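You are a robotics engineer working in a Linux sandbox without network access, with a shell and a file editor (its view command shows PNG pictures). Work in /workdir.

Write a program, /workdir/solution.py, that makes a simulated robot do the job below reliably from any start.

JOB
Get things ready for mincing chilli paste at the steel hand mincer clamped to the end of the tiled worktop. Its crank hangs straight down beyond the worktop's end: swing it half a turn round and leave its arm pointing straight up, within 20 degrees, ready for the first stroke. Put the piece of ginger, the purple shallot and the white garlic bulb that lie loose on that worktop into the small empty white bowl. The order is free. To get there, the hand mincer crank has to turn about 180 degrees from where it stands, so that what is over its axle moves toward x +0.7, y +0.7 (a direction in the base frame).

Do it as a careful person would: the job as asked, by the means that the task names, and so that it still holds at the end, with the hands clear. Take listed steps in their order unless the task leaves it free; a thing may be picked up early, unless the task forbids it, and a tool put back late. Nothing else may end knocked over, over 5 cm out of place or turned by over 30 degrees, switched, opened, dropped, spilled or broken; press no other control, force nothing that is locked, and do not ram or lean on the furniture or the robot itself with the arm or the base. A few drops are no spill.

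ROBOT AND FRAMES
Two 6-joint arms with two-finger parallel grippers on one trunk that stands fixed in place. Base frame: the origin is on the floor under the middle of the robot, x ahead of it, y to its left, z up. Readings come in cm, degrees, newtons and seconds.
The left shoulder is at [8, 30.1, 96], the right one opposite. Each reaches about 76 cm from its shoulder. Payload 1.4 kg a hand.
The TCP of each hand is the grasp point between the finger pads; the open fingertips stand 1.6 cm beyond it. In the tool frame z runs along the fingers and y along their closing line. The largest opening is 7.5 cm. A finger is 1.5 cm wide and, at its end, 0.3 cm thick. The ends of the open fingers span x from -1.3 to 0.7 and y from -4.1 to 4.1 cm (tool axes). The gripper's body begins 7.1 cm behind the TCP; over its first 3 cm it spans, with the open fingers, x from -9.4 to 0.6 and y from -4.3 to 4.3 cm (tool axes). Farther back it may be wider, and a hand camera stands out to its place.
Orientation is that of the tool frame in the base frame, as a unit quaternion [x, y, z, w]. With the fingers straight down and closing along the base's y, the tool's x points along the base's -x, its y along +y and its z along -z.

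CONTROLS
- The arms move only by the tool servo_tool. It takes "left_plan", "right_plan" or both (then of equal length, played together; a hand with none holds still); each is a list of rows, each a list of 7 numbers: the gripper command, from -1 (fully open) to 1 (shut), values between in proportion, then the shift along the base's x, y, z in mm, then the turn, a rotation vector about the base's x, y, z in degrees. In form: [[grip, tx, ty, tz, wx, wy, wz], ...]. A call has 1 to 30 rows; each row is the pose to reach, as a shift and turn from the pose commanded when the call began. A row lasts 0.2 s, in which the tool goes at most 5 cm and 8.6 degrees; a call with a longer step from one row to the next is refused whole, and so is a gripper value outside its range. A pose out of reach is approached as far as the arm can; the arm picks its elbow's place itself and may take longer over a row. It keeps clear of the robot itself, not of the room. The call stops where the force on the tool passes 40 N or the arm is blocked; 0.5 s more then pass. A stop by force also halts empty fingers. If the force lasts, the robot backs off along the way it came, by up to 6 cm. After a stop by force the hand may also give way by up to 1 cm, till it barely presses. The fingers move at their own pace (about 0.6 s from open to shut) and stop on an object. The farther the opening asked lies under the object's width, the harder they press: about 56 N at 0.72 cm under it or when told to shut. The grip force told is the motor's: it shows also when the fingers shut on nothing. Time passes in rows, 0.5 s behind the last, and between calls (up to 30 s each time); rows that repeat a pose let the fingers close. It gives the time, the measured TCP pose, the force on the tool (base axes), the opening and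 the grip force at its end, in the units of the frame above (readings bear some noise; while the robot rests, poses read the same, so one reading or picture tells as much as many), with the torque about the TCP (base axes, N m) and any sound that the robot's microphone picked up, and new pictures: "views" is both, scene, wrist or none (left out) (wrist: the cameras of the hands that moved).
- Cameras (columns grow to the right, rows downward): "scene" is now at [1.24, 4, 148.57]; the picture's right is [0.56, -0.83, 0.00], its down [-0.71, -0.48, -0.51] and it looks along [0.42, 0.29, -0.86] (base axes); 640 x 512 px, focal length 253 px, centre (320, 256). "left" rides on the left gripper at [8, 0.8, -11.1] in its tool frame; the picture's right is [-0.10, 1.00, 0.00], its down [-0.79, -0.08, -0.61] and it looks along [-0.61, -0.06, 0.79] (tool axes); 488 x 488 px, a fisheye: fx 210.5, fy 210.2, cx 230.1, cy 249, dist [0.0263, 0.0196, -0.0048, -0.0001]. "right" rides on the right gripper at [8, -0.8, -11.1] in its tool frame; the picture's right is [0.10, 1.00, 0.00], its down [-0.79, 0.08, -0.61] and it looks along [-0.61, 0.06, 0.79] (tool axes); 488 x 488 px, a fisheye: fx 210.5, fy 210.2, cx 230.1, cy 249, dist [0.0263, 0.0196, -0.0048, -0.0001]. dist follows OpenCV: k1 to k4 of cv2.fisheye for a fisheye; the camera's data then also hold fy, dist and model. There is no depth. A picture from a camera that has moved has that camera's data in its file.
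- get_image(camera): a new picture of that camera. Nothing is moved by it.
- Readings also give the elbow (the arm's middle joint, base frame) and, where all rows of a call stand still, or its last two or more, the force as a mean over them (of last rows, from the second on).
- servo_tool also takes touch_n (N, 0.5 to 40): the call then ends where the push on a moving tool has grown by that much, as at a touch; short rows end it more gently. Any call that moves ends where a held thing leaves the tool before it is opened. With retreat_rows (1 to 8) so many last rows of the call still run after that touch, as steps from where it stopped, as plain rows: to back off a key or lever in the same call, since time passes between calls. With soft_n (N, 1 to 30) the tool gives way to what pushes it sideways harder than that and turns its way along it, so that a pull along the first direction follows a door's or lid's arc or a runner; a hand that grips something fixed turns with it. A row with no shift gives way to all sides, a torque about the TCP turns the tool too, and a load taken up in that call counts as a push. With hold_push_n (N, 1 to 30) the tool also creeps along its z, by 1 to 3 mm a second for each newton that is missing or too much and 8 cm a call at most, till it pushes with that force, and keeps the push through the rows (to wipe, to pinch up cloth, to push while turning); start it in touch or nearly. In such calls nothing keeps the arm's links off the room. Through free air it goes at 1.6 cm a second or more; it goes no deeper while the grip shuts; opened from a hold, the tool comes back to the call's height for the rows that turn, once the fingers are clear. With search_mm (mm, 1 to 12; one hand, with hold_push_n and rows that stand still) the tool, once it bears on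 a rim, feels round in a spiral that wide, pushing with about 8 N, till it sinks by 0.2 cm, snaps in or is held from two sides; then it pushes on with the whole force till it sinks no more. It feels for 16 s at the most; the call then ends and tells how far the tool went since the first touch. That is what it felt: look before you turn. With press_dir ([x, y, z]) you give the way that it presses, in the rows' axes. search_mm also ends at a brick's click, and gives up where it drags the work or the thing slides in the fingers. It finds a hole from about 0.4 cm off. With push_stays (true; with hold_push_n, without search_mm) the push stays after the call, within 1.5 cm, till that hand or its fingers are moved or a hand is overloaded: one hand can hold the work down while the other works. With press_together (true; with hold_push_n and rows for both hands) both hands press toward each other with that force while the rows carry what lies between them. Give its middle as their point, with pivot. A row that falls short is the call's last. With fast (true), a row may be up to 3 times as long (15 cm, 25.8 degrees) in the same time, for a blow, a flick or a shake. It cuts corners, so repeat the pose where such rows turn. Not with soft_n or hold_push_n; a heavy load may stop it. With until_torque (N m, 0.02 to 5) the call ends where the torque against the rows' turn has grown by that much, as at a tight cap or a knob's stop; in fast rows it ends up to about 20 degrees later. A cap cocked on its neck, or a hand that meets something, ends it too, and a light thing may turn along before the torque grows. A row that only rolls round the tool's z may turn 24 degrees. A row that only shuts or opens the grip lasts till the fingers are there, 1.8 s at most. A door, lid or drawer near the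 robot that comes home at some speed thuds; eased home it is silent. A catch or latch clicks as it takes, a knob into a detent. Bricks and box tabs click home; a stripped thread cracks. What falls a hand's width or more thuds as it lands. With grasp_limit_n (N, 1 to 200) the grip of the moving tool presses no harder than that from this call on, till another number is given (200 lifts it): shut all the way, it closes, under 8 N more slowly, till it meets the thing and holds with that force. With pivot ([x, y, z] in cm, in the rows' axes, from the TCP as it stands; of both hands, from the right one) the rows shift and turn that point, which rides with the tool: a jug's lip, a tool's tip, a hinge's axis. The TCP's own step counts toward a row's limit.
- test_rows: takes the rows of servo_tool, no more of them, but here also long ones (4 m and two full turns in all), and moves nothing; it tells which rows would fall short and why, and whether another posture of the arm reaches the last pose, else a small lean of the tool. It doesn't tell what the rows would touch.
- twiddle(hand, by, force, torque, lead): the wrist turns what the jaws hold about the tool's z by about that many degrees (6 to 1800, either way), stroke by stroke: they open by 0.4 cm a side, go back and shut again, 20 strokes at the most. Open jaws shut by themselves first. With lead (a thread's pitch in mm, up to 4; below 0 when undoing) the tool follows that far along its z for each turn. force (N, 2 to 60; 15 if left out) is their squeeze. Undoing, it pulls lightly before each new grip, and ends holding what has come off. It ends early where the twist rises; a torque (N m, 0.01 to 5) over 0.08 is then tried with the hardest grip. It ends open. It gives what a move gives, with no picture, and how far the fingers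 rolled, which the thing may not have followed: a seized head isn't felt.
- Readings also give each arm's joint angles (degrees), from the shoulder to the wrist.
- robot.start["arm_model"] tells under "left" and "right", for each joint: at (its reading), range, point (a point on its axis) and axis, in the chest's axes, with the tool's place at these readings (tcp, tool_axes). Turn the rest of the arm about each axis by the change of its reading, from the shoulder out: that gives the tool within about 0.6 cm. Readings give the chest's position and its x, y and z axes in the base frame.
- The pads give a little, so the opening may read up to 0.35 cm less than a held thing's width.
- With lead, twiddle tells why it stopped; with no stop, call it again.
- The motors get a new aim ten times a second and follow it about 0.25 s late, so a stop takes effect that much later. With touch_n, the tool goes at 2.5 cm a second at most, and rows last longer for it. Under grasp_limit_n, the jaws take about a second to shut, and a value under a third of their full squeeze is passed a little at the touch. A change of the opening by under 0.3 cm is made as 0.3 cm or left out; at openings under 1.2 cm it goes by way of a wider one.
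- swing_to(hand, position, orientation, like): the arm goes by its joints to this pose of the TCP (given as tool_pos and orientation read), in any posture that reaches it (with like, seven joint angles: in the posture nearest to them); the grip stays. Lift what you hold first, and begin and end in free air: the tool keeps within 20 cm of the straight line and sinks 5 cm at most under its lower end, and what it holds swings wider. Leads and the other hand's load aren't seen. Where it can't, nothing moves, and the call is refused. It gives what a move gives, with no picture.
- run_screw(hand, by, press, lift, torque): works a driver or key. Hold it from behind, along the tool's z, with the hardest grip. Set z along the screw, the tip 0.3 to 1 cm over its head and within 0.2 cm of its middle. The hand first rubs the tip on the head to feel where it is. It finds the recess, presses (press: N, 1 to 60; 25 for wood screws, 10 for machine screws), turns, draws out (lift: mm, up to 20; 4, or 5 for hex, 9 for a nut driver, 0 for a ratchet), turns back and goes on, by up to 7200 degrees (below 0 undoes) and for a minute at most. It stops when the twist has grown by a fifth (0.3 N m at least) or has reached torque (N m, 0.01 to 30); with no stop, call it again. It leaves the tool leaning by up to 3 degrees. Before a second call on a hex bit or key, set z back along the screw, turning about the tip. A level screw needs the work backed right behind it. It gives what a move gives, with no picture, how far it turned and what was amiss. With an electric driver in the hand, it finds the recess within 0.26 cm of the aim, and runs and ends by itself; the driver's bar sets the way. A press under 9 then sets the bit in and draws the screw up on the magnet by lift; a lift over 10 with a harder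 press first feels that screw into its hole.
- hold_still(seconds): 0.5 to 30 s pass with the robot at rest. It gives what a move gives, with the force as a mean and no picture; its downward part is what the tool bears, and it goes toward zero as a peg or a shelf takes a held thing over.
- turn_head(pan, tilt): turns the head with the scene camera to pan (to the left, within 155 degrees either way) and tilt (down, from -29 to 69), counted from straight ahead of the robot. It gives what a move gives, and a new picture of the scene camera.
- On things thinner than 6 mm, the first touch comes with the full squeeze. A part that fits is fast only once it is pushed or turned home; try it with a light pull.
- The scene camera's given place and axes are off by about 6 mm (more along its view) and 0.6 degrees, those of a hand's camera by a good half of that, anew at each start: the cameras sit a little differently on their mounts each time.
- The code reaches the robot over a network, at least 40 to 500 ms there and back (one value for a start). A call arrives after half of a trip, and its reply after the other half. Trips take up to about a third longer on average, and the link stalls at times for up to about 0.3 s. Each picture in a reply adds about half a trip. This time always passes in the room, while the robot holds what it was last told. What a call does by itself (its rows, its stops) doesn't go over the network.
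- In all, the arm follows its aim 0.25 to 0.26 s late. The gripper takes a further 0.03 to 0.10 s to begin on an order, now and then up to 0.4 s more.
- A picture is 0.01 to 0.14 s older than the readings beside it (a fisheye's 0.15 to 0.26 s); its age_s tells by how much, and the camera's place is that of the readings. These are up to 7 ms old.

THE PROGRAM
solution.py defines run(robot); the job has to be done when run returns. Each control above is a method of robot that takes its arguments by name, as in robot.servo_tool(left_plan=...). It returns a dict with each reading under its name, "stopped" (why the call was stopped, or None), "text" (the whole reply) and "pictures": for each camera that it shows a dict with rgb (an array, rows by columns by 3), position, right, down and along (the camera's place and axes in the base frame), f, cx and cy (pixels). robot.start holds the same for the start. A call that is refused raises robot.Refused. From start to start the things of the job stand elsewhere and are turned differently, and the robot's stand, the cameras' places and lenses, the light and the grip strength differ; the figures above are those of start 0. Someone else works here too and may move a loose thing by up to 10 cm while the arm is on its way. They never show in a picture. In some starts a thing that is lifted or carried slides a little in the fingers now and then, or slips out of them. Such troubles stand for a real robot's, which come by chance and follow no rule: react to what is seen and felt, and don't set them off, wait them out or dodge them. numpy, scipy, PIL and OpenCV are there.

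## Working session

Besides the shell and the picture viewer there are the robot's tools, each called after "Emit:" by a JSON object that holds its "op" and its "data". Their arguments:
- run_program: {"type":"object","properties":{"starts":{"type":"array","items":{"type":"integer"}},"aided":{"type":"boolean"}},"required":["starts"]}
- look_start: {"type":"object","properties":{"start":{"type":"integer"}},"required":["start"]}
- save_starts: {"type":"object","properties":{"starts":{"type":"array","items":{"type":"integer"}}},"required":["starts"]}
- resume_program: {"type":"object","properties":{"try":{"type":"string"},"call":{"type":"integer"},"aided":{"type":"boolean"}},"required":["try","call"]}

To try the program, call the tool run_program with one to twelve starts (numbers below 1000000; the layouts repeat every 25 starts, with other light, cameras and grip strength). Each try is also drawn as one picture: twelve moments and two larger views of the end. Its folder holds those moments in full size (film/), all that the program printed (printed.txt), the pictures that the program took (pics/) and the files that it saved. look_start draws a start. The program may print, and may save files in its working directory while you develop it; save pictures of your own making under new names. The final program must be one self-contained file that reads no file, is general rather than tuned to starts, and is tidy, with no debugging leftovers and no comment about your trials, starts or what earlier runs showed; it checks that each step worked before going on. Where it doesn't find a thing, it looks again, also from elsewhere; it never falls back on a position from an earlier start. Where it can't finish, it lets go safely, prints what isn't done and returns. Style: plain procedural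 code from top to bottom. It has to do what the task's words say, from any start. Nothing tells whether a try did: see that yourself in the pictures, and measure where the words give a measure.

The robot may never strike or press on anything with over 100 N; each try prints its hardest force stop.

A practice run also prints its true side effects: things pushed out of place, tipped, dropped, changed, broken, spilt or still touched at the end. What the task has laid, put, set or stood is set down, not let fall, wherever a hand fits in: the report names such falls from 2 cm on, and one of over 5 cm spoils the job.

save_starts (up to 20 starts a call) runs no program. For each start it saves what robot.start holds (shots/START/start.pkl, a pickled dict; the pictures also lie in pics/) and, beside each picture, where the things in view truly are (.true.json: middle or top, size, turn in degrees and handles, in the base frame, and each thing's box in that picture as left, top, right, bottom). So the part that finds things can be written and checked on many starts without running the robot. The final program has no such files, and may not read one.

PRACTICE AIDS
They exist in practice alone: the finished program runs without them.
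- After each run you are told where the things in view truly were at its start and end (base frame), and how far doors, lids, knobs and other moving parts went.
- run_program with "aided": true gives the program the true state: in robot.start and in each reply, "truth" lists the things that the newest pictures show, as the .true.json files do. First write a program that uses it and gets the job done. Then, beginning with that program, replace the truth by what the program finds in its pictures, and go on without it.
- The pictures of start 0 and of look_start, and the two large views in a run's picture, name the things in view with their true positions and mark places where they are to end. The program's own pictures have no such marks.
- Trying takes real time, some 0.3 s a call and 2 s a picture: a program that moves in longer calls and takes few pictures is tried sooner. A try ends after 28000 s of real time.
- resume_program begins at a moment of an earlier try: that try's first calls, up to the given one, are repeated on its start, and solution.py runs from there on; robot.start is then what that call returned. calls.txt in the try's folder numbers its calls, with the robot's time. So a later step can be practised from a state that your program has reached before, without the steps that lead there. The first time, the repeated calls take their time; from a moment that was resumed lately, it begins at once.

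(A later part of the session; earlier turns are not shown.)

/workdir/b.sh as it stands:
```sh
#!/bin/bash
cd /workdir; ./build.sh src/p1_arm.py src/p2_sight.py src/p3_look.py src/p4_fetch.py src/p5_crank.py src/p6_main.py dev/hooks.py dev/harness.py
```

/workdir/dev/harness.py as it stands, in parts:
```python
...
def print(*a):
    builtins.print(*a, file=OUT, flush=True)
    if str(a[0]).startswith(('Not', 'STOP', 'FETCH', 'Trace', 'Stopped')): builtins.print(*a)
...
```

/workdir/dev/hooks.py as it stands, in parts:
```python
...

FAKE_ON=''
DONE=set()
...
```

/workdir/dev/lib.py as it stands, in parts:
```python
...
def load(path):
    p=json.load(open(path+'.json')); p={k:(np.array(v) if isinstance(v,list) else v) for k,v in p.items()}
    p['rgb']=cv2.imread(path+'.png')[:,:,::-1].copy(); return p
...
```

```bash
cd /workdir; cat src/p5_crank.py src/p6_main.py
```

```text
# ---------------------------------------------------------------- the crank

CRANK_RADIUS = 11.0
CRANK_SEARCH = np.array([58.0, 52.0, WORKTOP + KINDS["grip"].level]), 20  # middle and radius of what is searched
CRANK_TURN = hand_turn(45, 70, -90)  # fingers nearly level toward the wall, one over and one under the grip
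CRANK_SQUEEZE = 6  # N, so light that the grip can turn between the fingers
GRIP_IN_TOOL = np.array([-0.8, 0.0, -2.6])
MOST_LEAD = 8.0  # cm by which the command may run ahead of the soft arm


def crank_arm(angle):
    """From the axle to the wooden grip. The angle is 0 when it hangs and grows as it swings up on the near side."""
    angle = np.radians(angle)
    return -CRANK_RADIUS * (np.multiply.outer(np.sin(angle), TO_WALL) + np.multiply.outer(np.cos(angle), UP))


def spot_grip(job, view, place, reach):
    """Look for the crank's wooden grip, which lies level along the axle, beyond all that is on the worktop."""
    edge = max((thing.place @ OFF_END for thing in job.things.values()), default=-np.inf)
    sight = spot(view, "grip", place, reach, lambda points: points @ OFF_END > edge + 4)
    if sight is None or abs(unit(np.cross(view.turn.apply(sight.ray), sight.axis)) @ OFF_END) > 0.3:
        return None
    return sight


def crank_views(job):
    """Views of the crank with the hands clear of it, one after another: the head's, then the left hand's."""
    park(job, "right")
    travel(job, "left", [29, -2, 98], hand_turn(-45, 15))
    yield head_view(job, 35, 50)
    for place in ([42, 36, 106], [48, 30, 104]):
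        travel(job, "left", place, hand_turn(40, 45))
        yield take_view(job, "left")


def find_axle(job):
    """Find the hanging grip, and give the place on the axle over it, or None."""
    for view in crank_views(job):
        calibrate(job)
        sight = spot_grip(job, view, *CRANK_SEARCH)
        if sight is not None:
            return sight.place - crank_arm(0)
    return None


def see_crank_angle(job, axle):
    """The crank's angle as it is seen with the hands clear, or None."""
    for view in crank_views(job):
        calibrate(job)
        for rest in (180, 0):
            sight = spot_grip(job, view, axle + crank_arm(rest), 8)
            if sight is not None:
                angles = rest + np.arange(-40, 31)
                misses = np.cross(axle + crank_arm(angles) - view.place, view.turn.apply(sight.ray))
                return angles[np.linalg.norm(misses, axis=1).argmin()]
    return None


def before_grip(place, distance):
    """The TCP's place when the hand is this far short of holding a grip there."""
    return place - CRANK_TURN.apply(GRIP_IN_TOOL + distance * UP)


def take_grip(job, place):
    """Close in on the grip, crossing the rays to it from view to view, and take hold. Tells whether it is held."""
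    if not travel(job, "left", before_grip(place, 18) + 6 * UP, CRANK_TURN):
        return False
    weights, weighted, count = np.eye(3) / 2.0 ** 2, place / 2.0 ** 2, 0
    for distance, rise in ((18, 6), (13, -2), (7, 0)):
        if distance < 10 and not count:
            return False
        aim = before_grip(place, distance) + rise * UP
        if not move_straight(job, "left", aim, CRANK_TURN):
            return False
        view = take_view(job, "left")
        calibrate(job)
        sight = spot_grip(job, view, place, 5)
        if sight is not None:
            ray = view.turn.apply(sight.ray)
            across = (np.eye(3) - np.outer(ray, ray)) / (0.012 * np.linalg.norm(place - view.place)) ** 2
            weights, weighted, count = weights + across, weighted + across @ view.place, count + 1
            place = np.linalg.solve(weights, weighted)
        print("  grip", distance, sight is not None, view.info, (place - TR["hand mincer crank"]["handles"][0]) @ ROOM_AXES.T)  #DBG
    aim = before_grip(place, 0)
    if count < 2 or not move_straight(job, "left", aim, CRANK_TURN) or not settle(job, "left", aim, CRANK_TURN, 0.3):
        return False
    return 1.7 < set_gap(job, "left", 0, grasp_limit_n=CRANK_SQUEEZE) < 3.2


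def held_grip(job):
    """Where the grip is while the left hand holds it."""
    place, turn = true_pose(job, "left")
    return place + turn.apply(GRIP_IN_TOOL)


def yielding(joints, force):
    """By how much the left arm's soft joints give when the tool pushes with this force, and the tool with them."""
    place = tool_pose("left", joints)[0]
    levers = (tool_pose("left", joints + 0.1 * np.eye(6))[0] - place) / np.radians(0.1)
    give = levers @ force / 100 / JOINT_STIFFNESS
    return np.degrees(give), give @ levers


def swing_crank(job, angle, goal):
    """Swing the held grip round the axle, pushing along the arc as hard as it takes. Gives the angle reached.

    The grip rolls along the fingers as it turns, so the middle of the hand's circle is tracked on the way.
    """
    arm = job.arms["left"]
    axle, doubt = held_grip(job) - crank_arm(angle), 0.1 ** 2 * np.eye(3)
    fingers = CRANK_TURN.apply(UP)
    way, push = np.sign(goal - angle), 2.0
    for _ in range(40):
        left = way * (goal - angle)
        if left < 1.5:
            break
        steps = angle + way * np.minimum([4, 8], left)
        joints = joints_for("left", before_grip(axle + crank_arm(steps), 0), CRANK_TURN)
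        along = way * unit(crank_arm(steps[-1] + 90))
        give, shift = yielding(joints[-1], along)
        push = min(push, MOST_LEAD / np.linalg.norm(shift))
        play(job, "left", joints + push * give - arm.offsets, pace=1.0)
        if job.reading["left_finger_gap"] < 1.2:
            break
        spoke = held_grip(job) - axle
        spoke -= (spoke @ OFF_END) * OFF_END
        outward = unit(spoke)
        doubt += 0.12 ** 2 * np.outer(fingers, fingers) + 0.02 ** 2 * np.eye(3)
        gain = doubt @ outward / (outward @ doubt @ outward + 0.05 ** 2)
        doubt -= np.outer(gain, outward @ doubt)
        step = gain * (np.linalg.norm(spoke) - CRANK_RADIUS)
        axle, spoke = axle + step, spoke - step
        angle = (np.degrees(np.arctan2(-spoke @ TO_WALL, -spoke @ UP)) + 90) % 360 - 90
        if TRACE: job.robot.get_image(camera="left")  #DBG
        SW.append("%.0f(%.0f):%.1f/%.1f" % (angle, TR["hand mincer crank"]["now"], push, (axle - TR["hand mincer crank"]["handles"][0]) @ TO_WALL + crank_arm(TR["hand mincer crank"]["now"]) @ TO_WALL))  #DBG
        short = np.radians(way * (steps[-1] - angle)) * CRANK_RADIUS
        push = np.clip(push + np.clip(0.6 * short / (shift @ along), -2.5, 2), -3, 14)
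    play(job, "left", [read_joints(job, "left")], pace=1.0)
    return angle


def leave_grip(job):
    """Open the hand and draw it straight back from the grip."""
    set_gap(job, "left", FULL_GAP)
    place, turn = true_pose(job, "left")
    move_straight(job, "left", place - 11 * turn.apply(UP), turn)


# ---------------------------------------------------------------- the job

def begin(robot):
    """All that the program keeps while it works."""
    job = SimpleNamespace(robot=robot, reading=robot.start, arms={}, views=[], marks=[], things={}, in_bowl={},
                          clutter=None, errors={camera: np.zeros(12) for camera in ERROR_SPREAD})
    for hand in ARM_BASE:
        place, turn = told_camera(robot.start["pictures"][hand])
        to_tool = Rotation.from_quat(robot.start[hand + "_orientation"]).inv()
        job.arms[hand] = SimpleNamespace(
            aim=read_joints(job, hand), offsets=np.zeros(6), gap=FULL_GAP, load=None, calibrated=False,
            mount=to_tool.apply(place - robot.start[hand + "_tool_pos"]), mount_turn=to_tool * turn,
            brightest=0, tips=[], failed={name: [] for name in LOOSE})
    return job


def take_stock(job, view, found):
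    """Search a view for what isn't found yet: the dishes first, then the things on the worktop and in the bowl."""
    for name in [name for name in ("bowl", "plate", *LOOSE) if name not in found]:
        if name in LOOSE and "bowl" not in found:
            return
        outside = spot_anywhere(job, view, name)
        dbg = view.score, view.info  #DBG
        inside = spot_in_bowl(job, view, name) if name in LOOSE else None
        print("    stock", name, "out", *dbg, outside is not None, "in", view.score, view.info, inside is not None)  #DBG
        if inside is not None and (outside is None or inside.score > outside.score + 0.1):
            note_in_bowl(job, name, inside.place, inside.axis, seen=True)
            found.add(name)
        elif outside is not None:
            note_sight(job, view, name, outside)
            job.in_bowl.pop(name, None)
            found.add(name)


def worktop_views(job):
    """Views of the worktop, one after another: the head's with the arms out of its way, then those of each hand."""
    for hand in job.arms:
        park(job, hand)
    for pan, tilt in HEAD_AIMS:
        yield head_view(job, pan, tilt)
    for hand in job.arms:
        ready_arm(job, hand)
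        for view in survey_views(job, hand, job.things["bowl"].place if "bowl" in job.things else WITHIN_REACH[0]):
            follow_things(job, view)
            yield view


def survey(job):
    """Find the bowl and the loose things anew, from one view after another till all of them are found."""
    found, overview = {name for name, content in job.in_bowl.items() if content.seen}, None
    for view in worktop_views(job):
        overview = overview or view
        calibrate(job)
        take_stock(job, view, found)
        job.things = {name: thing for name, thing in job.things.items() if name in found}
        if found >= {"bowl", *LOOSE}:
            break
    map_clutter(job, overview)


def fill_bowl(job):
    """Fetch the loose things, those that have given trouble last, till a fresh look shows none on the worktop."""
    survey(job)
    for hand in reversed(job.arms):
        ready_arm(job, hand)
    for _ in range(8):
        left_out = [name for name in LOOSE if name in job.things]
        print("survey", job.reading["clock"], list(job.things), {k: v.seen for k, v in job.in_bowl.items()})  #DBG
        if not left_out or "bowl" not in job.things:
            return
        for name in sorted(left_out, key=lambda name: sum(len(arm.failed[name]) for arm in job.arms.values())):
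            if not fetch(job, name):
                print("FETCH FAILED", name)  #DBG
                break
        survey(job)


def raise_crank(job):
    """Swing the crank up, and again if it doesn't stay there. Tells whether it is seen to stand up."""
    axle = find_axle(job)
    if axle is None:
        return False
    angle, goal = 0, 181
    goal = fake_goal(job, goal)  #DBG
    for _ in range(5):
        ready_arm(job, "left")
        reached = angle
        if take_grip(job, axle + crank_arm(angle)):
            reached = swing_crank(job, angle, goal)
        leave_grip(job)
        angle = see_crank_angle(job, axle)
        print("crank", round(reached, 1), "seen", angle, "true", TR["hand mincer crank"]["now"], *SW[-3:])  #DBG
        if angle is None:
            return False
        if abs(angle - 180) <= 15:
            return True
        if reached > goal - 5 and abs(angle) < 90:
            # A crank that has fallen swings through and comes to rest on the side that it fell from.
            goal += 6 * np.sign(angle)
    return False


def run(robot):
    """Fill the bowl, raise the crank, take the hands clear and tell what isn't done."""
    job = begin(robot)
    fill_bowl(job)
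    crank_up = raise_crank(job)
    park(job, "left")
    for name in LOOSE:
        if name not in job.in_bowl or not job.in_bowl[name].seen:
            print(f"Not done: the {name} is not seen in the bowl.")
    if not crank_up:
        print("Not done: the crank is not seen to point up.")
```

```bash
cd /workdir; sed -i "s/^FAKE_ON=''/FAKE_ON='msg'/; s/PROBE=1/PROBE=0/" dev/hooks.py; ./b.sh; cat dev/harness.py | head -70; cat dev/summ.py
```

```text
1397 solution.py


# ======================= dev harness (not part of the final program)
import pickle, traceback
import builtins
OUT = open('dbg.txt', 'w')
def print(*a):
    builtins.print(*a, file=OUT, flush=True)
    if str(a[0]).startswith(('Not', 'STOP', 'FETCH', 'Trace', 'Stopped')): builtins.print(*a)
LOG = []
TR = {'hand mincer crank': dict(now=0, handles=[np.zeros(3)])}
TAG = ['']
class Spy:
    def __init__(self, robot):
        self.r = robot; self.start = robot.start; self.Refused = robot.Refused; self.keep('start', {}, robot.start)
    def keep(self, name, kw, r):
        for t in r.get('truth') or []: TR[t['name']] = t
        LOG.append(dict(call=name, kw=kw, tag=TAG[0], r=dict(r), TR=dict(TR)))
        if 'out of reach' in r.get('text', ''): print('STOP-REACH', len(LOG) - 1, [l for l in r['text'].split('\n') if 'out of reach' in l])
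        if r.get('stopped'): print('STOPPED', len(LOG) - 1, name, r['stopped'])
    def __getattr__(self, name):
        f = getattr(self.r, name)
        def g(*a, **kw):
            r = f(*a, **kw); self.keep(name, kw, r); return r
        return g
np.set_printoptions(suppress=True, linewidth=200, precision=2, legacy='1.25')
_run = run
def run(robot):
    try:
        _run(Spy(robot))
    except Exception:
        print(traceback.format_exc())
    finally:
        pickle.dump(LOG, open('log.pkl', 'wb'))
"""summ.py run [starts]: events and end state from the truth in the logs"""
import sys,glob,pickle,re,numpy as np
np.set_printoptions(suppress=True,linewidth=200,precision=1)
run=sys.argv[1]
for d in sorted(glob.glob('/workdir/runs/%s_start*'%run),key=lambda d:int(d.split('start')[1])):
    s=int(d.split('start')[1])
    if sys.argv[2:] and str(s) not in sys.argv[2:]: continue
    L=pickle.load(open(d+'/log.pkl','rb'));ev=[];last={};heldsince={}
    shut=False
    for i,e in enumerate(L):
        if e['kw'].get('grasp_limit_n',0)>10: shut=True
        for t in e['r'].get('truth') or []:
            n=t['name']
            if n not in('ginger','garlic','shallot','sauce bowl'): continue
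            c=np.array(t['centre'])
            if n in last and np.linalg.norm((c-last[n])[:2])>1.5 and c[2]<76.9 and last[n][2]<76.9 and (n=='sauce bowl' or np.linalg.norm((c-last['sauce bowl'])[:2])>5): ev.append('%s moved %s@%d'%(n,(c-last[n])[:2],i))
            last[n]=c
    T=L[-1]['TR'];B=np.array(T['sauce bowl']['centre']);txt=open(d+'/dbg.txt').read()
    B0=[e['TR']['sauce bowl'] for e in L if 'sauce bowl' in e['TR']][0]
    fin=' '.join('%s r%.1f z%.1f'%(n[:2],np.linalg.norm((T[n]['centre']-B)[:2]),T[n]['centre'][2]-73.9) for n in('ginger','garlic','shallot'))
    down=[float(x.split()[-1]) for x in re.findall(r'down \w+ from bowl \[([^\]]*)\]',txt)]
    print(s,fin,'down',down,'bowl %.1f %d'%(np.linalg.norm(B-B0['centre']),(T['sauce bowl']['yaw']-B0['yaw']+180)%360-180),'crank',re.findall(r'^crank (\S+) seen (\S+) true (\S+)',txt,re.M),'fails',txt.count('FETCH'),'caught',txt.count('CAUGHT'),'unseen',len(re.findall(r'bowl \w+ .* None$',txt,re.M)),*ev)
```

Emit:
{"op": "run_program", "data": {"starts": [42,43,44,45,46,47], "aided": true}}

```text
start 42: the program ran to its end; ended at 469 s after 294 calls; force stops 0; side effects: none; picture: runs/028_start42/film.png
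truly, at the start (base frame, cm): hand mincer crank middle [61.9, 56.9, 79.6], turned to 0.0 degrees (shut 0.0, open 360.0); ginger middle [47.7, 20.0, 75.2], turned -13.0 degrees; sauce bowl middle [66.8, 4.1, 76.7], turned -142.0 degrees; shallot middle [39.8, 11.4, 75.4], turned -138.0 degrees; garlic middle [45.7, 6.6, 75.8], turned -27.0 degrees; chilli middle [56.8, 32.0, 74.5], turned 165.0 degrees; chilli middle [57.1, 37.3, 74.4], turned 6.0 degrees; chilli middle [62.0, 41.5, 74.5], turned -109.0 degrees; chilli middle [66.7, 30.7, 75.2], turned -150.0 degrees
truly, at the end (base frame, cm): hand mincer crank middle [61.4, 56.3, 97.3], turned to 175.0 degrees (shut 0.0, open 360.0); ginger middle [65.4, 5.1, 76.9], turned 48.0 degrees; sauce bowl middle [66.6, 4.1, 76.7], turned -141.0 degrees; shallot middle [69.5, 4.2, 76.6], turned -129.0 degrees; garlic middle [66.8, 1.6, 77.4], turned -83.0 degrees; chilli middle [57.1, 37.3, 74.4], turned 6.0 degrees; chilli middle [56.8, 32.0, 74.5], turned 165.0 degrees; chilli middle [62.0, 41.5, 74.5], turned -109.0 degrees; chilli middle [68.0, 29.8, 75.2], turned -164.0 degrees
truly, parts that move: hand mincer crank turns from 0 (shut) to 360 (open) degrees: 0 at the start, -39.6 to 175 on the way, 175 at the end
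STOP-FAKE move ginger [-4.5 -2.7  0. ]
STOP-FAKE slip ginger 0.67 from bowl 8.5
FETCH FAILED ginger
STOP-FAKE move garlic [-0.3 -3.2  0. ]
STOP-FAKE slip garlic 1.0 from bowl 0.1
FETCH FAILED garlic
STOP-FAKE move shallot [-1.9  8.2  0. ]
STOP-FAKE move bowl [-4.4 -3.   0. ]

start 43: the program ran to its end; ended at 445 s after 256 calls; force stops 0; side effects: none; picture: runs/028_start43/film.png
truly, at the start (base frame, cm): hand mincer crank middle [58.4, 53.3, 79.6], turned to 0.0 degrees (shut 0.0, open 360.0); ginger middle [44.3, 19.2, 75.2], turned -47.0 degrees; sauce bowl middle [58.3, 6.0, 76.7], turned -63.0 degrees; shallot middle [41.5, 14.5, 75.4], turned 114.0 degrees; garlic middle [47.2, -0.8, 75.8], turned 142.0 degrees; chilli middle [53.2, 28.5, 74.5], turned 165.0 degrees; chilli middle [53.6, 33.8, 74.4], turned 6.0 degrees; chilli middle [58.5, 38.0, 74.5], turned -109.0 degrees; chilli middle [63.1, 27.2, 75.2], turned -150.0 degrees; chilli middle [65.6, 26.3, 75.3], turned 40.0 degrees; plastic dish middle [65.8, 24.7, 75.0], turned -135.0 degrees
truly, at the end (base frame, cm): hand mincer crank middle [59.1, 54.0, 97.2], turned to 546.0 degrees (shut 0.0, open 360.0); ginger middle [51.6, 11.0, 77.3], turned -53.0 degrees; sauce bowl middle [58.7, 6.1, 76.7], turned -63.0 degrees; shallot middle [56.4, 4.5, 76.6], turned 122.0 degrees; garlic middle [60.6, 7.7, 77.3], turned 118.0 degrees; chilli middle [53.6, 33.8, 74.4], turned 6.0 degrees; chilli middle [53.2, 28.5, 74.5], turned 165.0 degrees; chilli middle [58.5, 38.0, 74.5], turned -109.0 degrees; chilli middle [63.1, 27.2, 75.2], turned -150.0 degrees; chilli middle [65.6, 26.3, 75.3], turned 40.0 degrees; plastic dish middle [65.8, 24.7, 75.0], turned -135.0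 degrees; chilli middle [66.4, 23.7, 75.3], turned -131.0 degrees
truly, parts that move: hand mincer crank turns from 0 (shut) to 360 (open) degrees: 0 at the start, 0 to 546 on the way, 546 at the end
STOP-FAKE move ginger [ 6.7 -2.6  0. ]
FETCH FAILED ginger
STOP-FAKE move garlic [-1.7 -7.   0. ]
STOP-FAKE slip garlic 0.69 from bowl 4.3
FETCH FAILED garlic
STOP-FAKE move shallot [-2.5 -9.6  0. ]
STOP-FAKE move bowl [-0.7 -4.8  0. ]
STOP-FAKE slip ginger 0.77 from bowl 4.5
FETCH FAILED ginger
FETCH FAILED ginger
FETCH FAILED ginger
FETCH FAILED ginger
FETCH FAILED ginger
FETCH FAILED ginger
Not done: the ginger is not seen in the bowl.

start 44: the program ran to its end; ended at 398 s after 267 calls; force stops 0; side effects: none; picture: runs/028_start44/film.png
truly, at the start (base frame, cm): hand mincer crank middle [61.9, 56.9, 79.6], turned to 0.0 degrees (shut 0.0, open 360.0); ginger middle [52.9, 22.3, 75.2], turned 126.0 degrees; sauce bowl middle [59.6, 5.3, 76.7], turned -135.0 degrees; shallot middle [48.9, 16.8, 75.4], turned 130.0 degrees; garlic middle [42.9, 8.6, 75.8], turned -133.0 degrees; chilli middle [57.1, 37.3, 74.4], turned 6.0 degrees; chilli middle [56.8, 32.0, 74.5], turned 165.0 degrees; chilli middle [62.0, 41.5, 74.5], turned -109.0 degrees
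truly, at the end (base frame, cm): hand mincer crank middle [62.7, 57.6, 97.2], turned to 546.5 degrees (shut 0.0, open 360.0); ginger middle [59.7, 4.7, 76.9], turned 57.0 degrees; sauce bowl middle [59.6, 5.4, 76.7], turned -134.0 degrees; shallot middle [56.9, 6.4, 76.6], turned 53.0 degrees; garlic middle [61.2, 8.2, 79.2], turned 122.0 degrees; chilli middle [57.1, 37.3, 74.4], turned 6.0 degrees; chilli middle [56.8, 32.0, 74.5], turned 165.0 degrees; chilli middle [62.0, 41.5, 74.5], turned -109.0 degrees; chilli middle [66.7, 30.7, 75.2], turned -150.0 degrees
truly, parts that move: hand mincer crank turns from 0 (shut) to 360 (open) degrees: 0 at the start, 0 to 546.5 on the way, 546.5 at the end
STOP-FAKE move ginger [ 3.1 -5.5  0. ]
STOP-FAKE slip ginger 0.26 from bowl 13.5
FETCH FAILED ginger
STOP-FAKE move garlic [-0.9  5.   0. ]
STOP-FAKE slip garlic 0.33 from bowl 12.2
STOP-REACH 71 ['left hand out of reach, approached as far as the arm can: row 9 (row 9: joint 4 at its end (1 is at the shoulder); short by 0.6 cm and 0.0 degrees)']
FETCH FAILED garlic
STOP-FAKE move shallot [-1.8 -3.2  0. ]
STOP-FAKE move bowl [-4.5 -8.2  0. ]

start 45: the program ran to its end; ended at 580 s after 362 calls; force stops 1, the hardest at 40 N; side effects: none; picture: runs/028_start45/film.png
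truly, at the start (base frame, cm): hand mincer crank middle [61.9, 49.8, 79.6], turned to 0.0 degrees (shut 0.0, open 360.0); ginger middle [48.2, 13.4, 75.2], turned 156.0 degrees; sauce bowl middle [58.7, 4.9, 76.7], turned -135.0 degrees; shallot middle [39.7, 3.7, 75.4], turned -134.0 degrees; garlic middle [54.6, -4.9, 75.8], turned -53.0 degrees; chilli middle [56.8, 24.9, 74.5], turned 165.0 degrees; chilli middle [57.1, 30.3, 74.4], turned 6.0 degrees; chilli middle [62.0, 34.5, 74.5], turned -109.0 degrees
truly, at the end (base frame, cm): hand mincer crank middle [61.6, 49.4, 97.3], turned to 176.8 degrees (shut 0.0, open 360.0); ginger middle [57.4, 4.3, 76.7], turned 143.0 degrees; sauce bowl middle [58.4, 5.1, 76.7], turned -135.0 degrees; shallot middle [57.6, 7.8, 76.6], turned -146.0 degrees; garlic middle [60.7, 6.2, 77.4], turned -153.0 degrees; chilli middle [57.1, 30.3, 74.4], turned 6.0 degrees; chilli middle [56.8, 24.9, 74.5], turned 165.0 degrees; chilli middle [62.0, 34.5, 74.5], turned -109.0 degrees
truly, parts that move: hand mincer crank turns from 0 (shut) to 360 (open) degrees: 0 at the start, -35.3 to 176.8 on the way, 176.8 at the end
STOP-FAKE move ginger [-1.3 -4.6  0. ]
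STOP-FAKE slip ginger 0.17 from bowl 11.8
FETCH FAILED ginger
STOP-FAKE move garlic [-6.2  6.5  0. ]
STOP-FAKE slip garlic 0.65 from bowl 4.2
FETCH FAILED garlic
STOP-FAKE move shallot [ 1.6 -3.1  0. ]
STOP-FAKE move bowl [-5.9 -3.9  0. ]
STOP-REACH 133 ["left hand out of reach, approached as far as the arm can: row 1 (row 1: the arm can't take that pose from this posture; short by 0.0 cm and 4.0 degrees)"]
STOPPED 315 servo_tool stopped in row 2 (left hand): the force on the tool passed its limit at 40 N (the readings are from after the stop); the commanded pose is now the measured one

start 46: the program ran to its end; ended at 355 s after 233 calls; force stops 0; side effects: none; picture: runs/028_start46/film.png
truly, at the start (base frame, cm): hand mincer crank middle [58.4, 53.3, 79.6], turned to 0.0 degrees (shut 0.0, open 360.0); ginger middle [43.8, 15.6, 75.2], turned -143.0 degrees; sauce bowl middle [58.9, 2.6, 76.7], turned 30.0 degrees; shallot middle [51.8, 14.2, 75.4], turned 124.0 degrees; garlic middle [48.4, 7.3, 75.8], turned 136.0 degrees; chilli middle [53.6, 33.8, 74.4], turned 6.0 degrees; chilli middle [53.2, 28.5, 74.5], turned 165.0 degrees; chilli middle [58.5, 38.0, 74.5], turned -109.0 degrees; chilli middle [63.1, 27.2, 75.2], turned -150.0 degrees; chilli middle [65.6, 26.3, 75.3], turned 40.0 degrees
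truly, at the end (base frame, cm): hand mincer crank middle [57.5, 52.5, 97.2], turned to 172.1 degrees (shut 0.0, open 360.0); ginger middle [59.7, 1.5, 76.7], turned -133.0 degrees; sauce bowl middle [58.9, 2.6, 76.7], turned 30.0 degrees; shallot middle [61.4, 4.9, 78.2], turned -67.0 degrees; garlic middle [57.8, 4.9, 77.3], turned 43.0 degrees; chilli middle [53.6, 33.8, 74.4], turned 6.0 degrees; chilli middle [53.2, 28.5, 74.5], turned 165.0 degrees; chilli middle [58.5, 38.0, 74.5], turned -109.0 degrees; chilli middle [63.1, 27.2, 75.2], turned -150.0 degrees; chilli middle [65.6, 26.3, 75.3], turned 40.0 degrees
truly, parts that move: hand mincer crank turns from 0 (shut) to 360 (open) degrees: 0 at the start, -21.7 to 172.1 on the way, 172.1 at the end
STOP-FAKE move ginger [-1.6  2.7  0. ]
STOP-FAKE move bowl [2.7 3.5 0. ]
STOP-FAKE move garlic [-6.5 -0.6  0. ]
STOP-FAKE move bowl [3.3 0.5 0. ]
STOP-FAKE move shallot [-3.6 -0.7  0. ]
STOP-FAKE slip shallot 0.61 from bowl 5.6
FETCH FAILED shallot

start 47: the program ran to its end; ended at 459 s after 269 calls; force stops 2, the hardest at 40 N; side effects: none; picture: runs/028_start47/film.png
truly, at the start (base frame, cm): hand mincer crank middle [61.9, 49.8, 79.6], turned to 0.0 degrees (shut 0.0, open 360.0); ginger middle [50.8, 14.6, 75.2], turned 73.0 degrees; sauce bowl middle [63.1, -1.1, 76.7], turned -22.0 degrees; shallot middle [50.6, -4.5, 75.4], turned -7.0 degrees; garlic middle [42.8, 6.3, 75.8], turned 177.0 degrees; chilli middle [56.8, 24.9, 74.5], turned 165.0 degrees; chilli middle [57.1, 30.3, 74.4], turned 6.0 degrees; chilli middle [62.0, 34.5, 74.5], turned -109.0 degrees
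truly, at the end (base frame, cm): hand mincer crank middle [62.6, 50.4, 97.2], turned to 545.8 degrees (shut 0.0, open 360.0); ginger middle [61.0, 7.4, 75.2], turned 43.0 degrees; sauce bowl middle [63.2, -1.0, 76.7], turned -21.0 degrees; shallot middle [61.7, -1.9, 76.6], turned -63.0 degrees; garlic middle [64.8, -0.6, 77.3], turned -83.0 degrees; chilli middle [57.1, 30.3, 74.4], turned 6.0 degrees; chilli middle [56.8, 24.9, 74.5], turned 165.0 degrees; chilli middle [62.0, 34.5, 74.5], turned -109.0 degrees
truly, parts that move: hand mincer crank turns from 0 (shut) to 360 (open) degrees: 0 at the start, 0 to 545.8 on the way, 545.8 at the end
STOP-FAKE move ginger [-9.3  0.9  0. ]
FETCH FAILED ginger
STOP-FAKE move garlic [ 3.4 -3.2  0. ]
STOP-FAKE move bowl [-1.3 -7.2  0. ]
STOP-FAKE move shallot [-1.8  7.2  0. ]
STOP-FAKE slip shallot 0.93 from bowl 0.9
STOPPED 90 servo_tool stopped in row 1 (right hand): the force on the tool passed its limit at 40 N (the readings are from after the stop); the commanded pose is now the measured one
STOPPED 92 servo_tool stopped in row 4 (right hand): the force on the tool passed its limit at 40 N (the readings are from after the stop); the commanded pose is now the measured one
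FETCH FAILED shallot
STOP-FAKE slip ginger 0.42 from bowl 11.6
FETCH FAILED ginger
FETCH FAILED ginger
FETCH FAILED ginger
FETCH FAILED ginger
FETCH FAILED ginger
FETCH FAILED ginger
STOPPED 206 servo_tool stopped in row 3 (left hand): the arm was blocked (hand on something outside); the commanded pose is now the measured one
Not done: the ginger is not seen in the bowl.
```

```bash
cd /workdir; grep -v "stock\|^    bowl" runs/028_start47/dbg.txt | cut -c1-230 | head -90; sed -n '84,96p;200,210p' runs/028_start47/calls.txt | cut -c1-200
```

```text
survey 46.8 ['bowl', 'plate', 'ginger', 'garlic', 'shallot'] {}
  plan ginger left 0.0 3.0 room 2.7 depth 0.72 fall 1.9 [-14.  56.  72.  51.   0. -86.] [-27.  68.  49.  31.  17. 106.]
  plan ginger right 6.0 -1.0 room 2.3 depth 1.37 fall 0.3 [ 43.  70.  50.  24. -14. -26.] [27. 66. 56. 15. -0. 10.]
STOP-FAKE move ginger [-9.3  0.9  0. ]
FETCH FAILED ginger
survey 65.7 ['bowl', 'plate', 'ginger', 'garlic', 'shallot'] {}
  plan garlic left 0.0 1.4 room 2.5 depth 0.70 fall 1.8 [-30.  54.  75.  50.   0. -42.] [-30.  68.  51.  19.  -1.  29.]
  plan garlic right 0.1 0.3 room 2.6 depth 0.73 fall 0.8 [38. 65. 57. 57. -8. 98.] [27. 70. 49. 19. -0. 10.]
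STOP-FAKE move garlic [ 3.4 -3.2  0. ]
  near garlic 3.7 shift [-0.04  0.07  0.  ] off [0.18 0.32 4.39] landmark [-0.01 -0.02 -0.  ]
  near garlic 0 shift [-0.06  0.07  0.  ] off [0.2  0.14 0.21] landmark [ 0.01 -0.06 -0.01]
STOP-FAKE move bowl [-1.3 -7.2  0. ]
  release 0.2 fall 0.8 [ 1.04  0.6  -2.06]
  plan shallot left 0.9 1.8 room 5.1 depth 0.73 fall 1.8 [-49.  69.  55.  49. -23. 108.] [-28.  67.  53.  22.  20.  64.]
  plan shallot right 0.1 1.9 room 1.8 depth 0.70 fall 2.5 [26. 64. 58. 59.  0. 98.] [28. 59. 68. 11.  0. 10.]
STOP-FAKE move shallot [-1.8  7.2  0. ]
  near shallot 3.1 shift [-0.12  0.14  0.  ] off [ 0.12 -0.    3.31] landmark [ 0.08 -0.06 -0.01]
  near shallot 0 shift [-0.03  0.02  0.  ] off [ 0.02 -0.06  0.05] landmark [ 0.08 -0.07 -0.02]
STOP-FAKE slip shallot 0.93 from bowl 0.9
STOPPED 90 servo_tool stopped in row 1 (right hand): the force on the tool passed its limit at 40 N (the readings are from after the stop); the commanded pose is now the measured one
STOPPED 92 servo_tool stopped in row 4 (right hand): the force on the tool passed its limit at 40 N (the readings are from after the stop); the commanded pose is now the measured one
FETCH FAILED shallot
survey 167.3 ['bowl', 'plate', 'ginger', 'shallot'] {'garlic': True}
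  plan ginger left 0.0 7.6 room 2.6 depth 0.75 fall 0.2 [-14.  55.  75.  50.   0. -87.] [ -31.   62.   60.   27.  -18. -107.]
  plan ginger right 4.2 6.4 room 5.1 depth 1.01 fall 0.3 [ 44.  70.  50.  23. -10. -13.] [30. 60. 64. 19. 21. 65.]
  near ginger 2.7 shift [0.01 0.13 0.  ] off [ 0.44 -0.05  3.25] landmark [ 0.02  0.22 -0.  ]
  near ginger 0 shift [0.02 0.1  0.  ] off [-0.05 -0.09 -0.18] landmark [ 0.01  0.09 -0.01]
STOP-FAKE slip ginger 0.42 from bowl 11.6
FETCH FAILED ginger
survey 206.1 ['bowl', 'plate', 'shallot', 'ginger'] {'garlic': True}
  plan shallot left 2.0 1.5 room 2.4 depth 0.95 fall 1.5 [-43.  65.  60.  26. -25. -37.] [-28.  67.  52.  23.  20.  64.]
  plan shallot right 1.2 0.5 room 2.1 depth 0.95 fall 2.2 [27. 53. 79. 24.  1.  3.] [ 27.  59.  68.  11.  -0. -10.]
  near shallot 3.1 shift [-0.05 -0.04  0.  ] off [0.44 0.11 3.76] landmark [-0.    0.05  0.  ]
  near shallot 0 shift [0.2  0.01 0.  ] off [-0.06  0.1  -0.26] landmark [-0.27  0.06  0.03]
  release 2.3 fall 2.5 [-1.8   0.   -0.94]
  plan ginger left 122.1 6.6 room 0.5 depth 1.72 fall 0.2 [-17.  69.  48.  47.   7. -93.] [-33.  63.  56.  25.  -2.  67.]
  plan ginger right 131.0 7.0 room 0.3 depth 0.78 fall 0.9 [ 38.  87.  14.  85.   5. -38.] [ 29.  61.  61.  27.  18. 107.]
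FETCH FAILED ginger
survey 267.6 ['bowl', 'plate', 'ginger'] {'garlic': True, 'shallot': True}
  plan ginger left 122.7 6.4 room 0.3 depth 1.72 fall 0.2 [-17.  69.  49.  47.   7. -93.] [-33.  62.  58.  24.  -2.  67.]
  plan ginger right 132.9 6.7 room 0.2 depth 1.09 fall 0.6 [ 39.  87.  14.  83.   9. -37.] [ 30.  60.  63.  26.  18. 107.]
FETCH FAILED ginger
survey 276.9 ['bowl', 'plate', 'ginger'] {'garlic': True, 'shallot': True}
  plan ginger left 122.9 6.5 room 0.3 depth 1.72 fall 0.2 [-17.  69.  48.  47.   7. -93.] [-33.  63.  57.  25.  -2.  67.]
  plan ginger right 132.4 6.8 room 0.3 depth 1.06 fall 0.5 [ 38.  86.  14.  77.   4. -38.] [ 30.  61.  62.  26.  18. 107.]
FETCH FAILED ginger
survey 285.0 ['bowl', 'plate', 'ginger'] {'garlic': True, 'shallot': True}
  plan ginger left 123.0 6.5 room 0.3 depth 1.72 fall 0.2 [-17.  69.  48.  47.   7. -93.] [-33.  63.  57.  25.  -2.  67.]
  plan ginger right 132.4 6.8 room 0.3 depth 1.06 fall 0.5 [ 38.  86.  14.  77.   4. -38.] [ 30.  61.  62.  26.  18. 107.]
FETCH FAILED ginger
survey 294.6 ['bowl', 'plate', 'ginger'] {'garlic': True, 'shallot': True}
  plan ginger left 123.7 6.5 room 0.3 depth 1.72 fall 0.2 [-17.  70.  47.  48.   8. -91.] [-33.  63.  57.  25.  -2.  67.]
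  plan ginger right 132.4 6.8 room 0.3 depth 1.06 fall 0.5 [ 38.  86.  14.  77.   4. -37.] [ 30.  61.  63.  26.  18. 107.]
FETCH FAILED ginger
  grip 18 True (0.86, 0.09) [-1.74  0.43  0.73]
  grip 13 True (0.63, 0.0) [-1.4   0.81  0.42]
  grip 7 True (0.65, 0.0) [-1.41  0.81  0.42]
STOPPED 206 servo_tool stopped in row 3 (left hand): the arm was blocked (hand on something outside); the commanded pose is now the measured one
crank 194.8 seen -9 true 351.5 179(178):4.8/-1.6 187(185):4.9/-1.7 195(192):5.3/-1.7
  grip 18 False (0.8, 0.14) [-0.98 -1.81  0.04]
  grip 13 True (0.73, 0.0) [-2.19  0.56  0.62]
  grip 7 True (0.64, 0.0) [-1.97  0.54  0.62]
crank 187.6 seen 190 true 545.8 172(531):3.9/-2.7 180(539):4.3/-2.6 188(546):4.2/-2.7
Not done: the ginger is not seen in the bowl.
84 142.6 s servo_tool
85 142.9 s get_image
86 146.9 s servo_tool
87 148.9 s servo_tool
88 151.0 s servo_tool
89 152.6 s servo_tool
90 154.7 s servo_tool
91 156.5 s servo_tool
92 158.2 s servo_tool
93 161.0 s servo_tool
94 161.9 s servo_tool
95 166.1 s servo_tool
96 167.3 s turn_head
200 343.9 s servo_tool
201 345.8 s servo_tool
202 347.2 s servo_tool
203 348.5 s servo_tool
204 349.9 s servo_tool
205 351.2 s servo_tool
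206 353.1 s servo_tool
207 355.8 s servo_tool
208 357.4 s servo_tool
209 359.2 s servo_tool
210 360.7 s servo_tool
```

View /workdir/runs/028_start47/film.png

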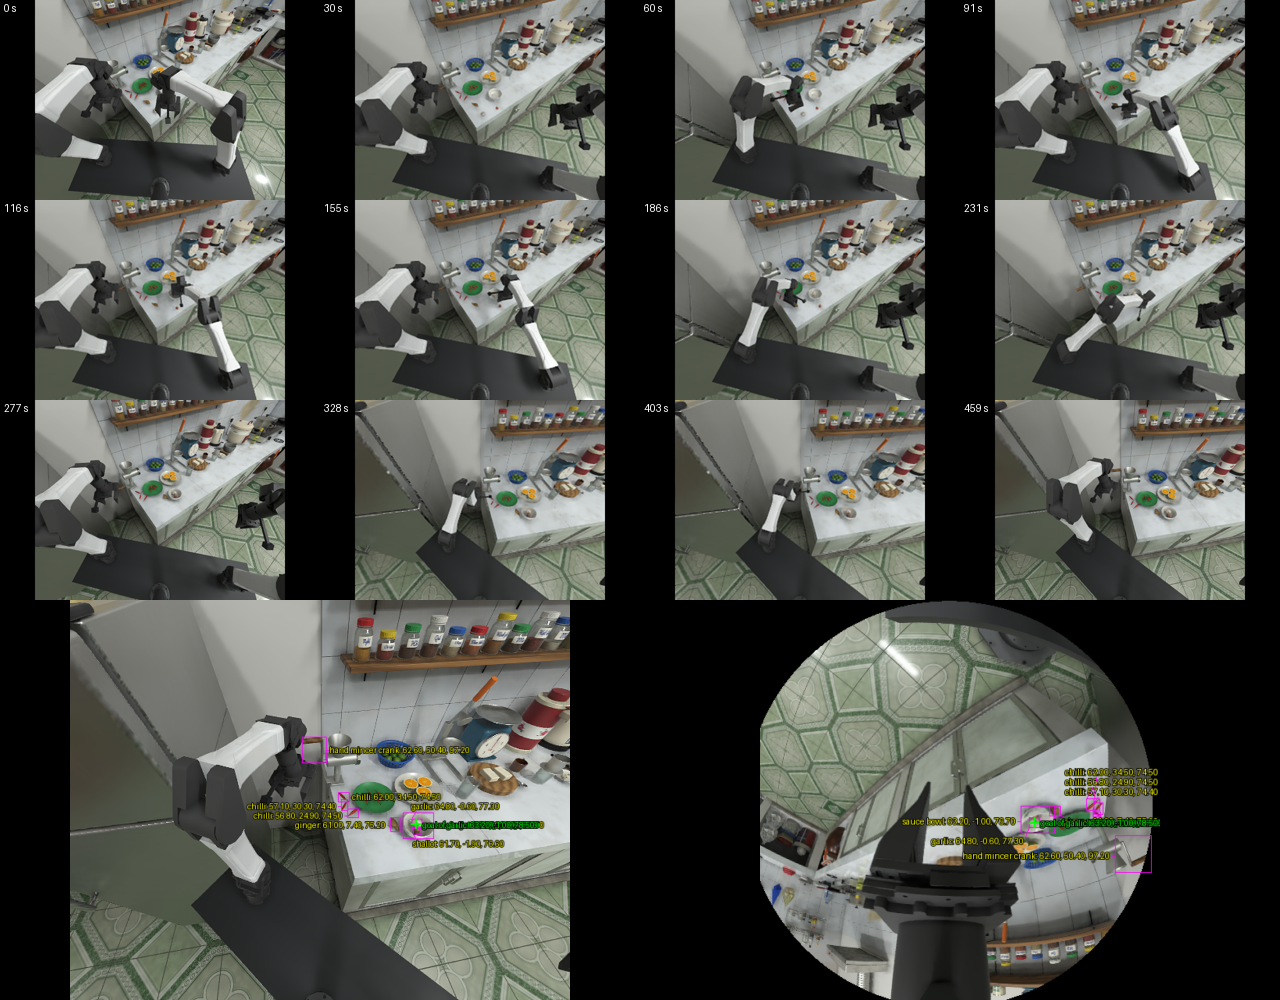

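```bash
cd /workdir; python3 - <<'P'
import pickle,numpy as np
np.set_printoptions(suppress=True,linewidth=200,precision=1)
for s,a,b,h in ((47,84,96,'right'),(45,305,320,'left')):
    L=pickle.load(open('runs/028_start%d/log.pkl'%s,'rb'))
    print(s)
    for i in range(a,b):
        e=L[i];r=e['r'];kw=e['kw']
        pl=kw.get(h+'_plan')
        print(i,e['call'],r['clock'],'pos',r[h+'_tool_pos'],'F',r[h+'_contact_force'],'gap',r[h+'_finger_gap'],'J',np.array(r[h+'_joint angles']),'rows',None if pl is None else (len(pl),np.array(pl[-1])),r.get('stopped') and 'STOP')
P
grep -A30 "^  grip" runs/028_start45/dbg.txt | cut -c1-200 | head -40; cat src/p1_arm.py
```

```text
47
84 servo_tool 142.6 pos [50.08, -3.05, 76.72] F [-4.7, -2.5, 1.5] gap 6.3 J [26.6 61.8  0.  60.1 53.7 90.1 94.9] rows (1, array([-0.7,  0. ,  0. ,  0. ,  0. ,  0. ,  0. ])) None
  grip 18 True (0.97, 0.0) [-0.22  0.11  0.35]
  grip 13 True (0.7, 0.0) [-0.34  0.69  0.19]
  grip 7 True (0.66, 0.0) [-0.58  0.7   0.22]
crank 164.0 seen 7 true 6.3 157(154):7.7/-2.2 163(160):8.1/-2.2 164(160):8.5/-2.3
  grip 18 True (0.97, 0.0) [-0.28  0.05  0.39]
  grip 13 True (0.7, 0.0) [-0.32  0.61  0.18]
  grip 7 True (0.64, 0.0) [-0.71  0.62  0.23]
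crank 169.8 seen 7 true 6.6 157(154):7.8/-2.4 164(160):8.2/-2.5 170(166):8.6/-2.5
  grip 18 True (1.24, 0.0) [-0.25  0.05  0.35]
  grip 13 True (0.7, 0.0) [-0.32  0.59  0.17]
  grip 7 True (0.66, 0.0) [-0.64  0.6   0.21]
STOPPED 315 servo_tool stopped in row 2 (left hand): the force on the tool passed its limit at 40 N (the readings are from after the stop); the commanded pose is now the measured one
crank 176.1 seen 9 true 7.6 164(160):8.3/-2.4 171(167):8.8/-2.4 176(172):9.3/-2.4
  grip 18 True (0.95, 0.0) [-0.43 -0.07  0.52]
  grip 13 True (0.66, 0.0) [-0.22  0.34  0.21]
  grip 7 True (0.68, 0.0) [-0.78  0.22  0.37]
crank 181.5 seen 176 true 176.8 167(163):4.9/-2.0 174(170):5.2/-2.0 182(177):5.5/-2.1
"""Put the ginger, the garlic and the shallot into the white bowl and swing the mincer's crank up.

The things are found by their colours. The errors of the cameras and of the soft joints are fitted on the way,
from the room's straight edges and from the things as landmarks. The crank comes last, since it only balances.
Lengths are in cm, angles in degrees, places in the base frame.
"""
from types import SimpleNamespace

import cv2
import numpy as np
from scipy.optimize import least_squares
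from scipy.spatial.transform import Rotation, Slerp

UP = np.array([0.0, 0.0, 1.0])
FINGERS_DOWN = Rotation.from_quat([0, 1, 0, 0])

# The arms. Joints are counted as heading, shoulder, elbow, wrist pitch, wrist yaw and roll.
ARM_BASE = {"left": np.array([6.0, 30.0, 96.0]), "right": np.array([6.0, -30.0, 96.0])}
OTHER = {"left": "right", "right": "left"}
SHOULDER_OUT, UPPER_ARM, FOREARM, WRIST_LINK, ELBOW_STRAIGHT = 2.0, 26.4, 25.22, 7.4, 13.75
WRIST_IN_TOOL = np.array([-4.39, 0.0, -16.62])
JOINT_LOW = np.array([-85.0, -80.0, 42.0, -84.0, -80.0, -114.0])
JOINT_HIGH = np.array([85.0, 110.0, 165.0, 84.0, 80.0, 114.0])
JOINT_STIFFNESS = np.array([80.0, 80.0, 80.0, 11.0, 10.0, 9.0])  # N m per radian
FULL_GAP = 7.5


# ---------------------------------------------------------------- kinematics

def hand_turn(heading, lean=0.0, roll=0.0, side=0.0):
    """Tool orientation: fingers down, rolled, leaning toward the heading and tipped sideways."""
    heading, lean, roll, side = np.broadcast_arrays(heading, lean, roll, side)
    tipped = Rotation.from_euler("ZXY", np.stack([heading, side, -lean], -1), degrees=True)
    return tipped * FINGERS_DOWN * Rotation.from_rotvec(roll[..., None] * UP, degrees=True)


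def tool_pose(hand, joints):
    """TCP and orientation for one set of joint angles, or for many."""
    heading, shoulder, elbow, wrist, yaw, roll = np.radians(joints).T
    forearm, pitch = shoulder + elbow - np.radians(ELBOW_STRAIGHT), shoulder + elbow + wrist
    out = SHOULDER_OUT + UPPER_ARM * np.sin(shoulder) + FOREARM * np.sin(forearm) + WRIST_LINK * np.sin(pitch)
    rise = UPPER_ARM * np.cos(shoulder) + FOREARM * np.cos(forearm) + WRIST_LINK * np.cos(pitch)
    turn = Rotation.from_rotvec(heading[..., None] * UP) * Rotation.from_euler("YXZ", np.stack([pitch, yaw, roll], -1))
    centre = ARM_BASE[hand] + np.stack([out * np.cos(heading), out * np.sin(heading), rise], -1)
    return centre - turn.apply(WRIST_IN_TOOL), turn


def joints_for(hand, place, turn):
    """Joint angles for one pose, or for many. A pose out of reach gives a straight elbow."""
    x, y, rise = (place + turn.apply(WRIST_IN_TOOL) - ARM_BASE[hand]).T
    heading = np.arctan2(y, x)
    pitch, yaw, roll = (Rotation.from_rotvec(-heading[..., None] * UP) * turn).as_euler("YXZ").T
    pitch = pitch % (2 * np.pi)
    out = np.hypot(x, y) - SHOULDER_OUT - WRIST_LINK * np.sin(pitch)
    rise = rise - WRIST_LINK * np.cos(pitch)
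    bend = np.arccos(np.clip((out ** 2 + rise ** 2 - UPPER_ARM ** 2 - FOREARM ** 2) / (2 * UPPER_ARM * FOREARM), -1, 1))
    shoulder = np.arctan2(out, rise) - np.arctan2(FOREARM * np.sin(bend), UPPER_ARM + FOREARM * np.cos(bend))
    elbow = bend + np.radians(ELBOW_STRAIGHT)
    return np.degrees(np.stack([heading, shoulder, elbow, pitch - shoulder - elbow, yaw, roll], -1))


def read_joints(job, hand):
    """The joint angles that go with the latest reading of the tool's pose."""
    turn = Rotation.from_quat(job.reading[hand + "_orientation"])
    return joints_for(hand, np.array(job.reading[hand + "_tool_pos"]), turn)


def true_pose(job, hand):
    """Where the tool is, with the joints' calibrated offsets added to the reading."""
    return tool_pose(hand, read_joints(job, hand) + job.arms[hand].offsets)


def motor_joints(job, hand, place, turn):
    """What the motors must read for the tool to be truly at this pose."""
    return joints_for(hand, place, turn) - job.arms[hand].offsets


def joint_margin(joints):
    """Degrees left to the nearest limit of the working range."""
    return np.minimum(joints - JOINT_LOW, JOINT_HIGH - joints).min(-1)


# ---------------------------------------------------------------- motion

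def play(job, hand, waypoints, pace=2.5, rest=0, **options):
    """Send the arm through motor joint angles, at pace cm a row. Tells whether it ran to the end."""
    arm = job.arms[hand]
    corners = np.vstack([arm.aim, waypoints])
    places, turns = tool_pose(hand, corners)
    rows_needed = np.maximum(np.linalg.norm(np.diff(places, axis=0), axis=1) / pace,
                             np.abs(np.diff(corners, axis=0)).max(1) / (2.4 * pace))
    rows_needed = np.maximum(rows_needed, np.degrees((turns[1:] * turns[:-1].inv()).magnitude()) / (2.4 * pace))
    along = np.r_[0, np.cumsum(rows_needed + 1e-6)]
    stations = np.linspace(0, along[-1], int(along[-1]) + 2)[1:]
    stations = np.r_[stations, [along[-1]] * rest]
    path = np.stack([np.interp(stations, along, column) for column in corners.T], -1)
    grip = 1 - 2 * arm.gap / FULL_GAP
    for part in np.array_split(path, (len(path) + 24) // 25):
        origin, origin_turn = tool_pose(hand, arm.aim)
        places, turns = tool_pose(hand, part)
        turned = (turns * origin_turn.inv()).as_rotvec(degrees=True)
        rows = np.c_[np.full(len(part), grip), 10 * (places - origin), turned]
        try:
            job.reading = job.robot.servo_tool(**{hand + "_plan": rows.tolist()}, views="none", **options)
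        except job.robot.Refused:
            print("STOP refused")  #DBG
            return False
        if job.reading["stopped"] or "out of reach" in job.reading["text"]:
            arm.aim = read_joints(job, hand)
            return False
        arm.aim = part[-1]
    return True


def move_straight(job, hand, place, turn, pace=1.5):
    """Move the tool along a straight line to a true pose."""
    arm = job.arms[hand]
    start, start_turn = tool_pose(hand, arm.aim + arm.offsets)
    share = np.linspace(0, 1, 9)[1:]
    turns = Slerp([0, 1], Rotation.concatenate([start_turn, turn]))(share)
    return play(job, hand, motor_joints(job, hand, start + share[:, None] * (place - start), turns), pace)


def settle(job, hand, place, turn, within=0.2, most=1.5):
    """Make up what the soft joints fall short of a true pose, aiming at most so far past it. Tells if it is near."""
    arm = job.arms[hand]
    for _ in range(4):
        miss = place - true_pose(job, hand)[0]
        if np.linalg.norm(miss) < within:
            break
        lead = np.clip(tool_pose(hand, arm.aim + arm.offsets)[0] + 0.8 * miss - place, -most, most)
        if not play(job, hand, [motor_joints(job, hand, place + lead, turn)], pace=0.4):
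            return False
    return np.linalg.norm(true_pose(job, hand)[0] - place) < 0.9


def set_gap(job, hand, gap, **options):
    """Open or shut the fingers while the arm stands, and tell the gap that they come to."""
    arm = job.arms[hand]
    arm.gap = float(np.clip(gap, 0, FULL_GAP))
    play(job, hand, [arm.aim], rest=3, **options)
    return job.reading[hand + "_finger_gap"]Traceback (most recent call last):
  File "<stdin>", line 9, in <module>
KeyError: 'clock'
```

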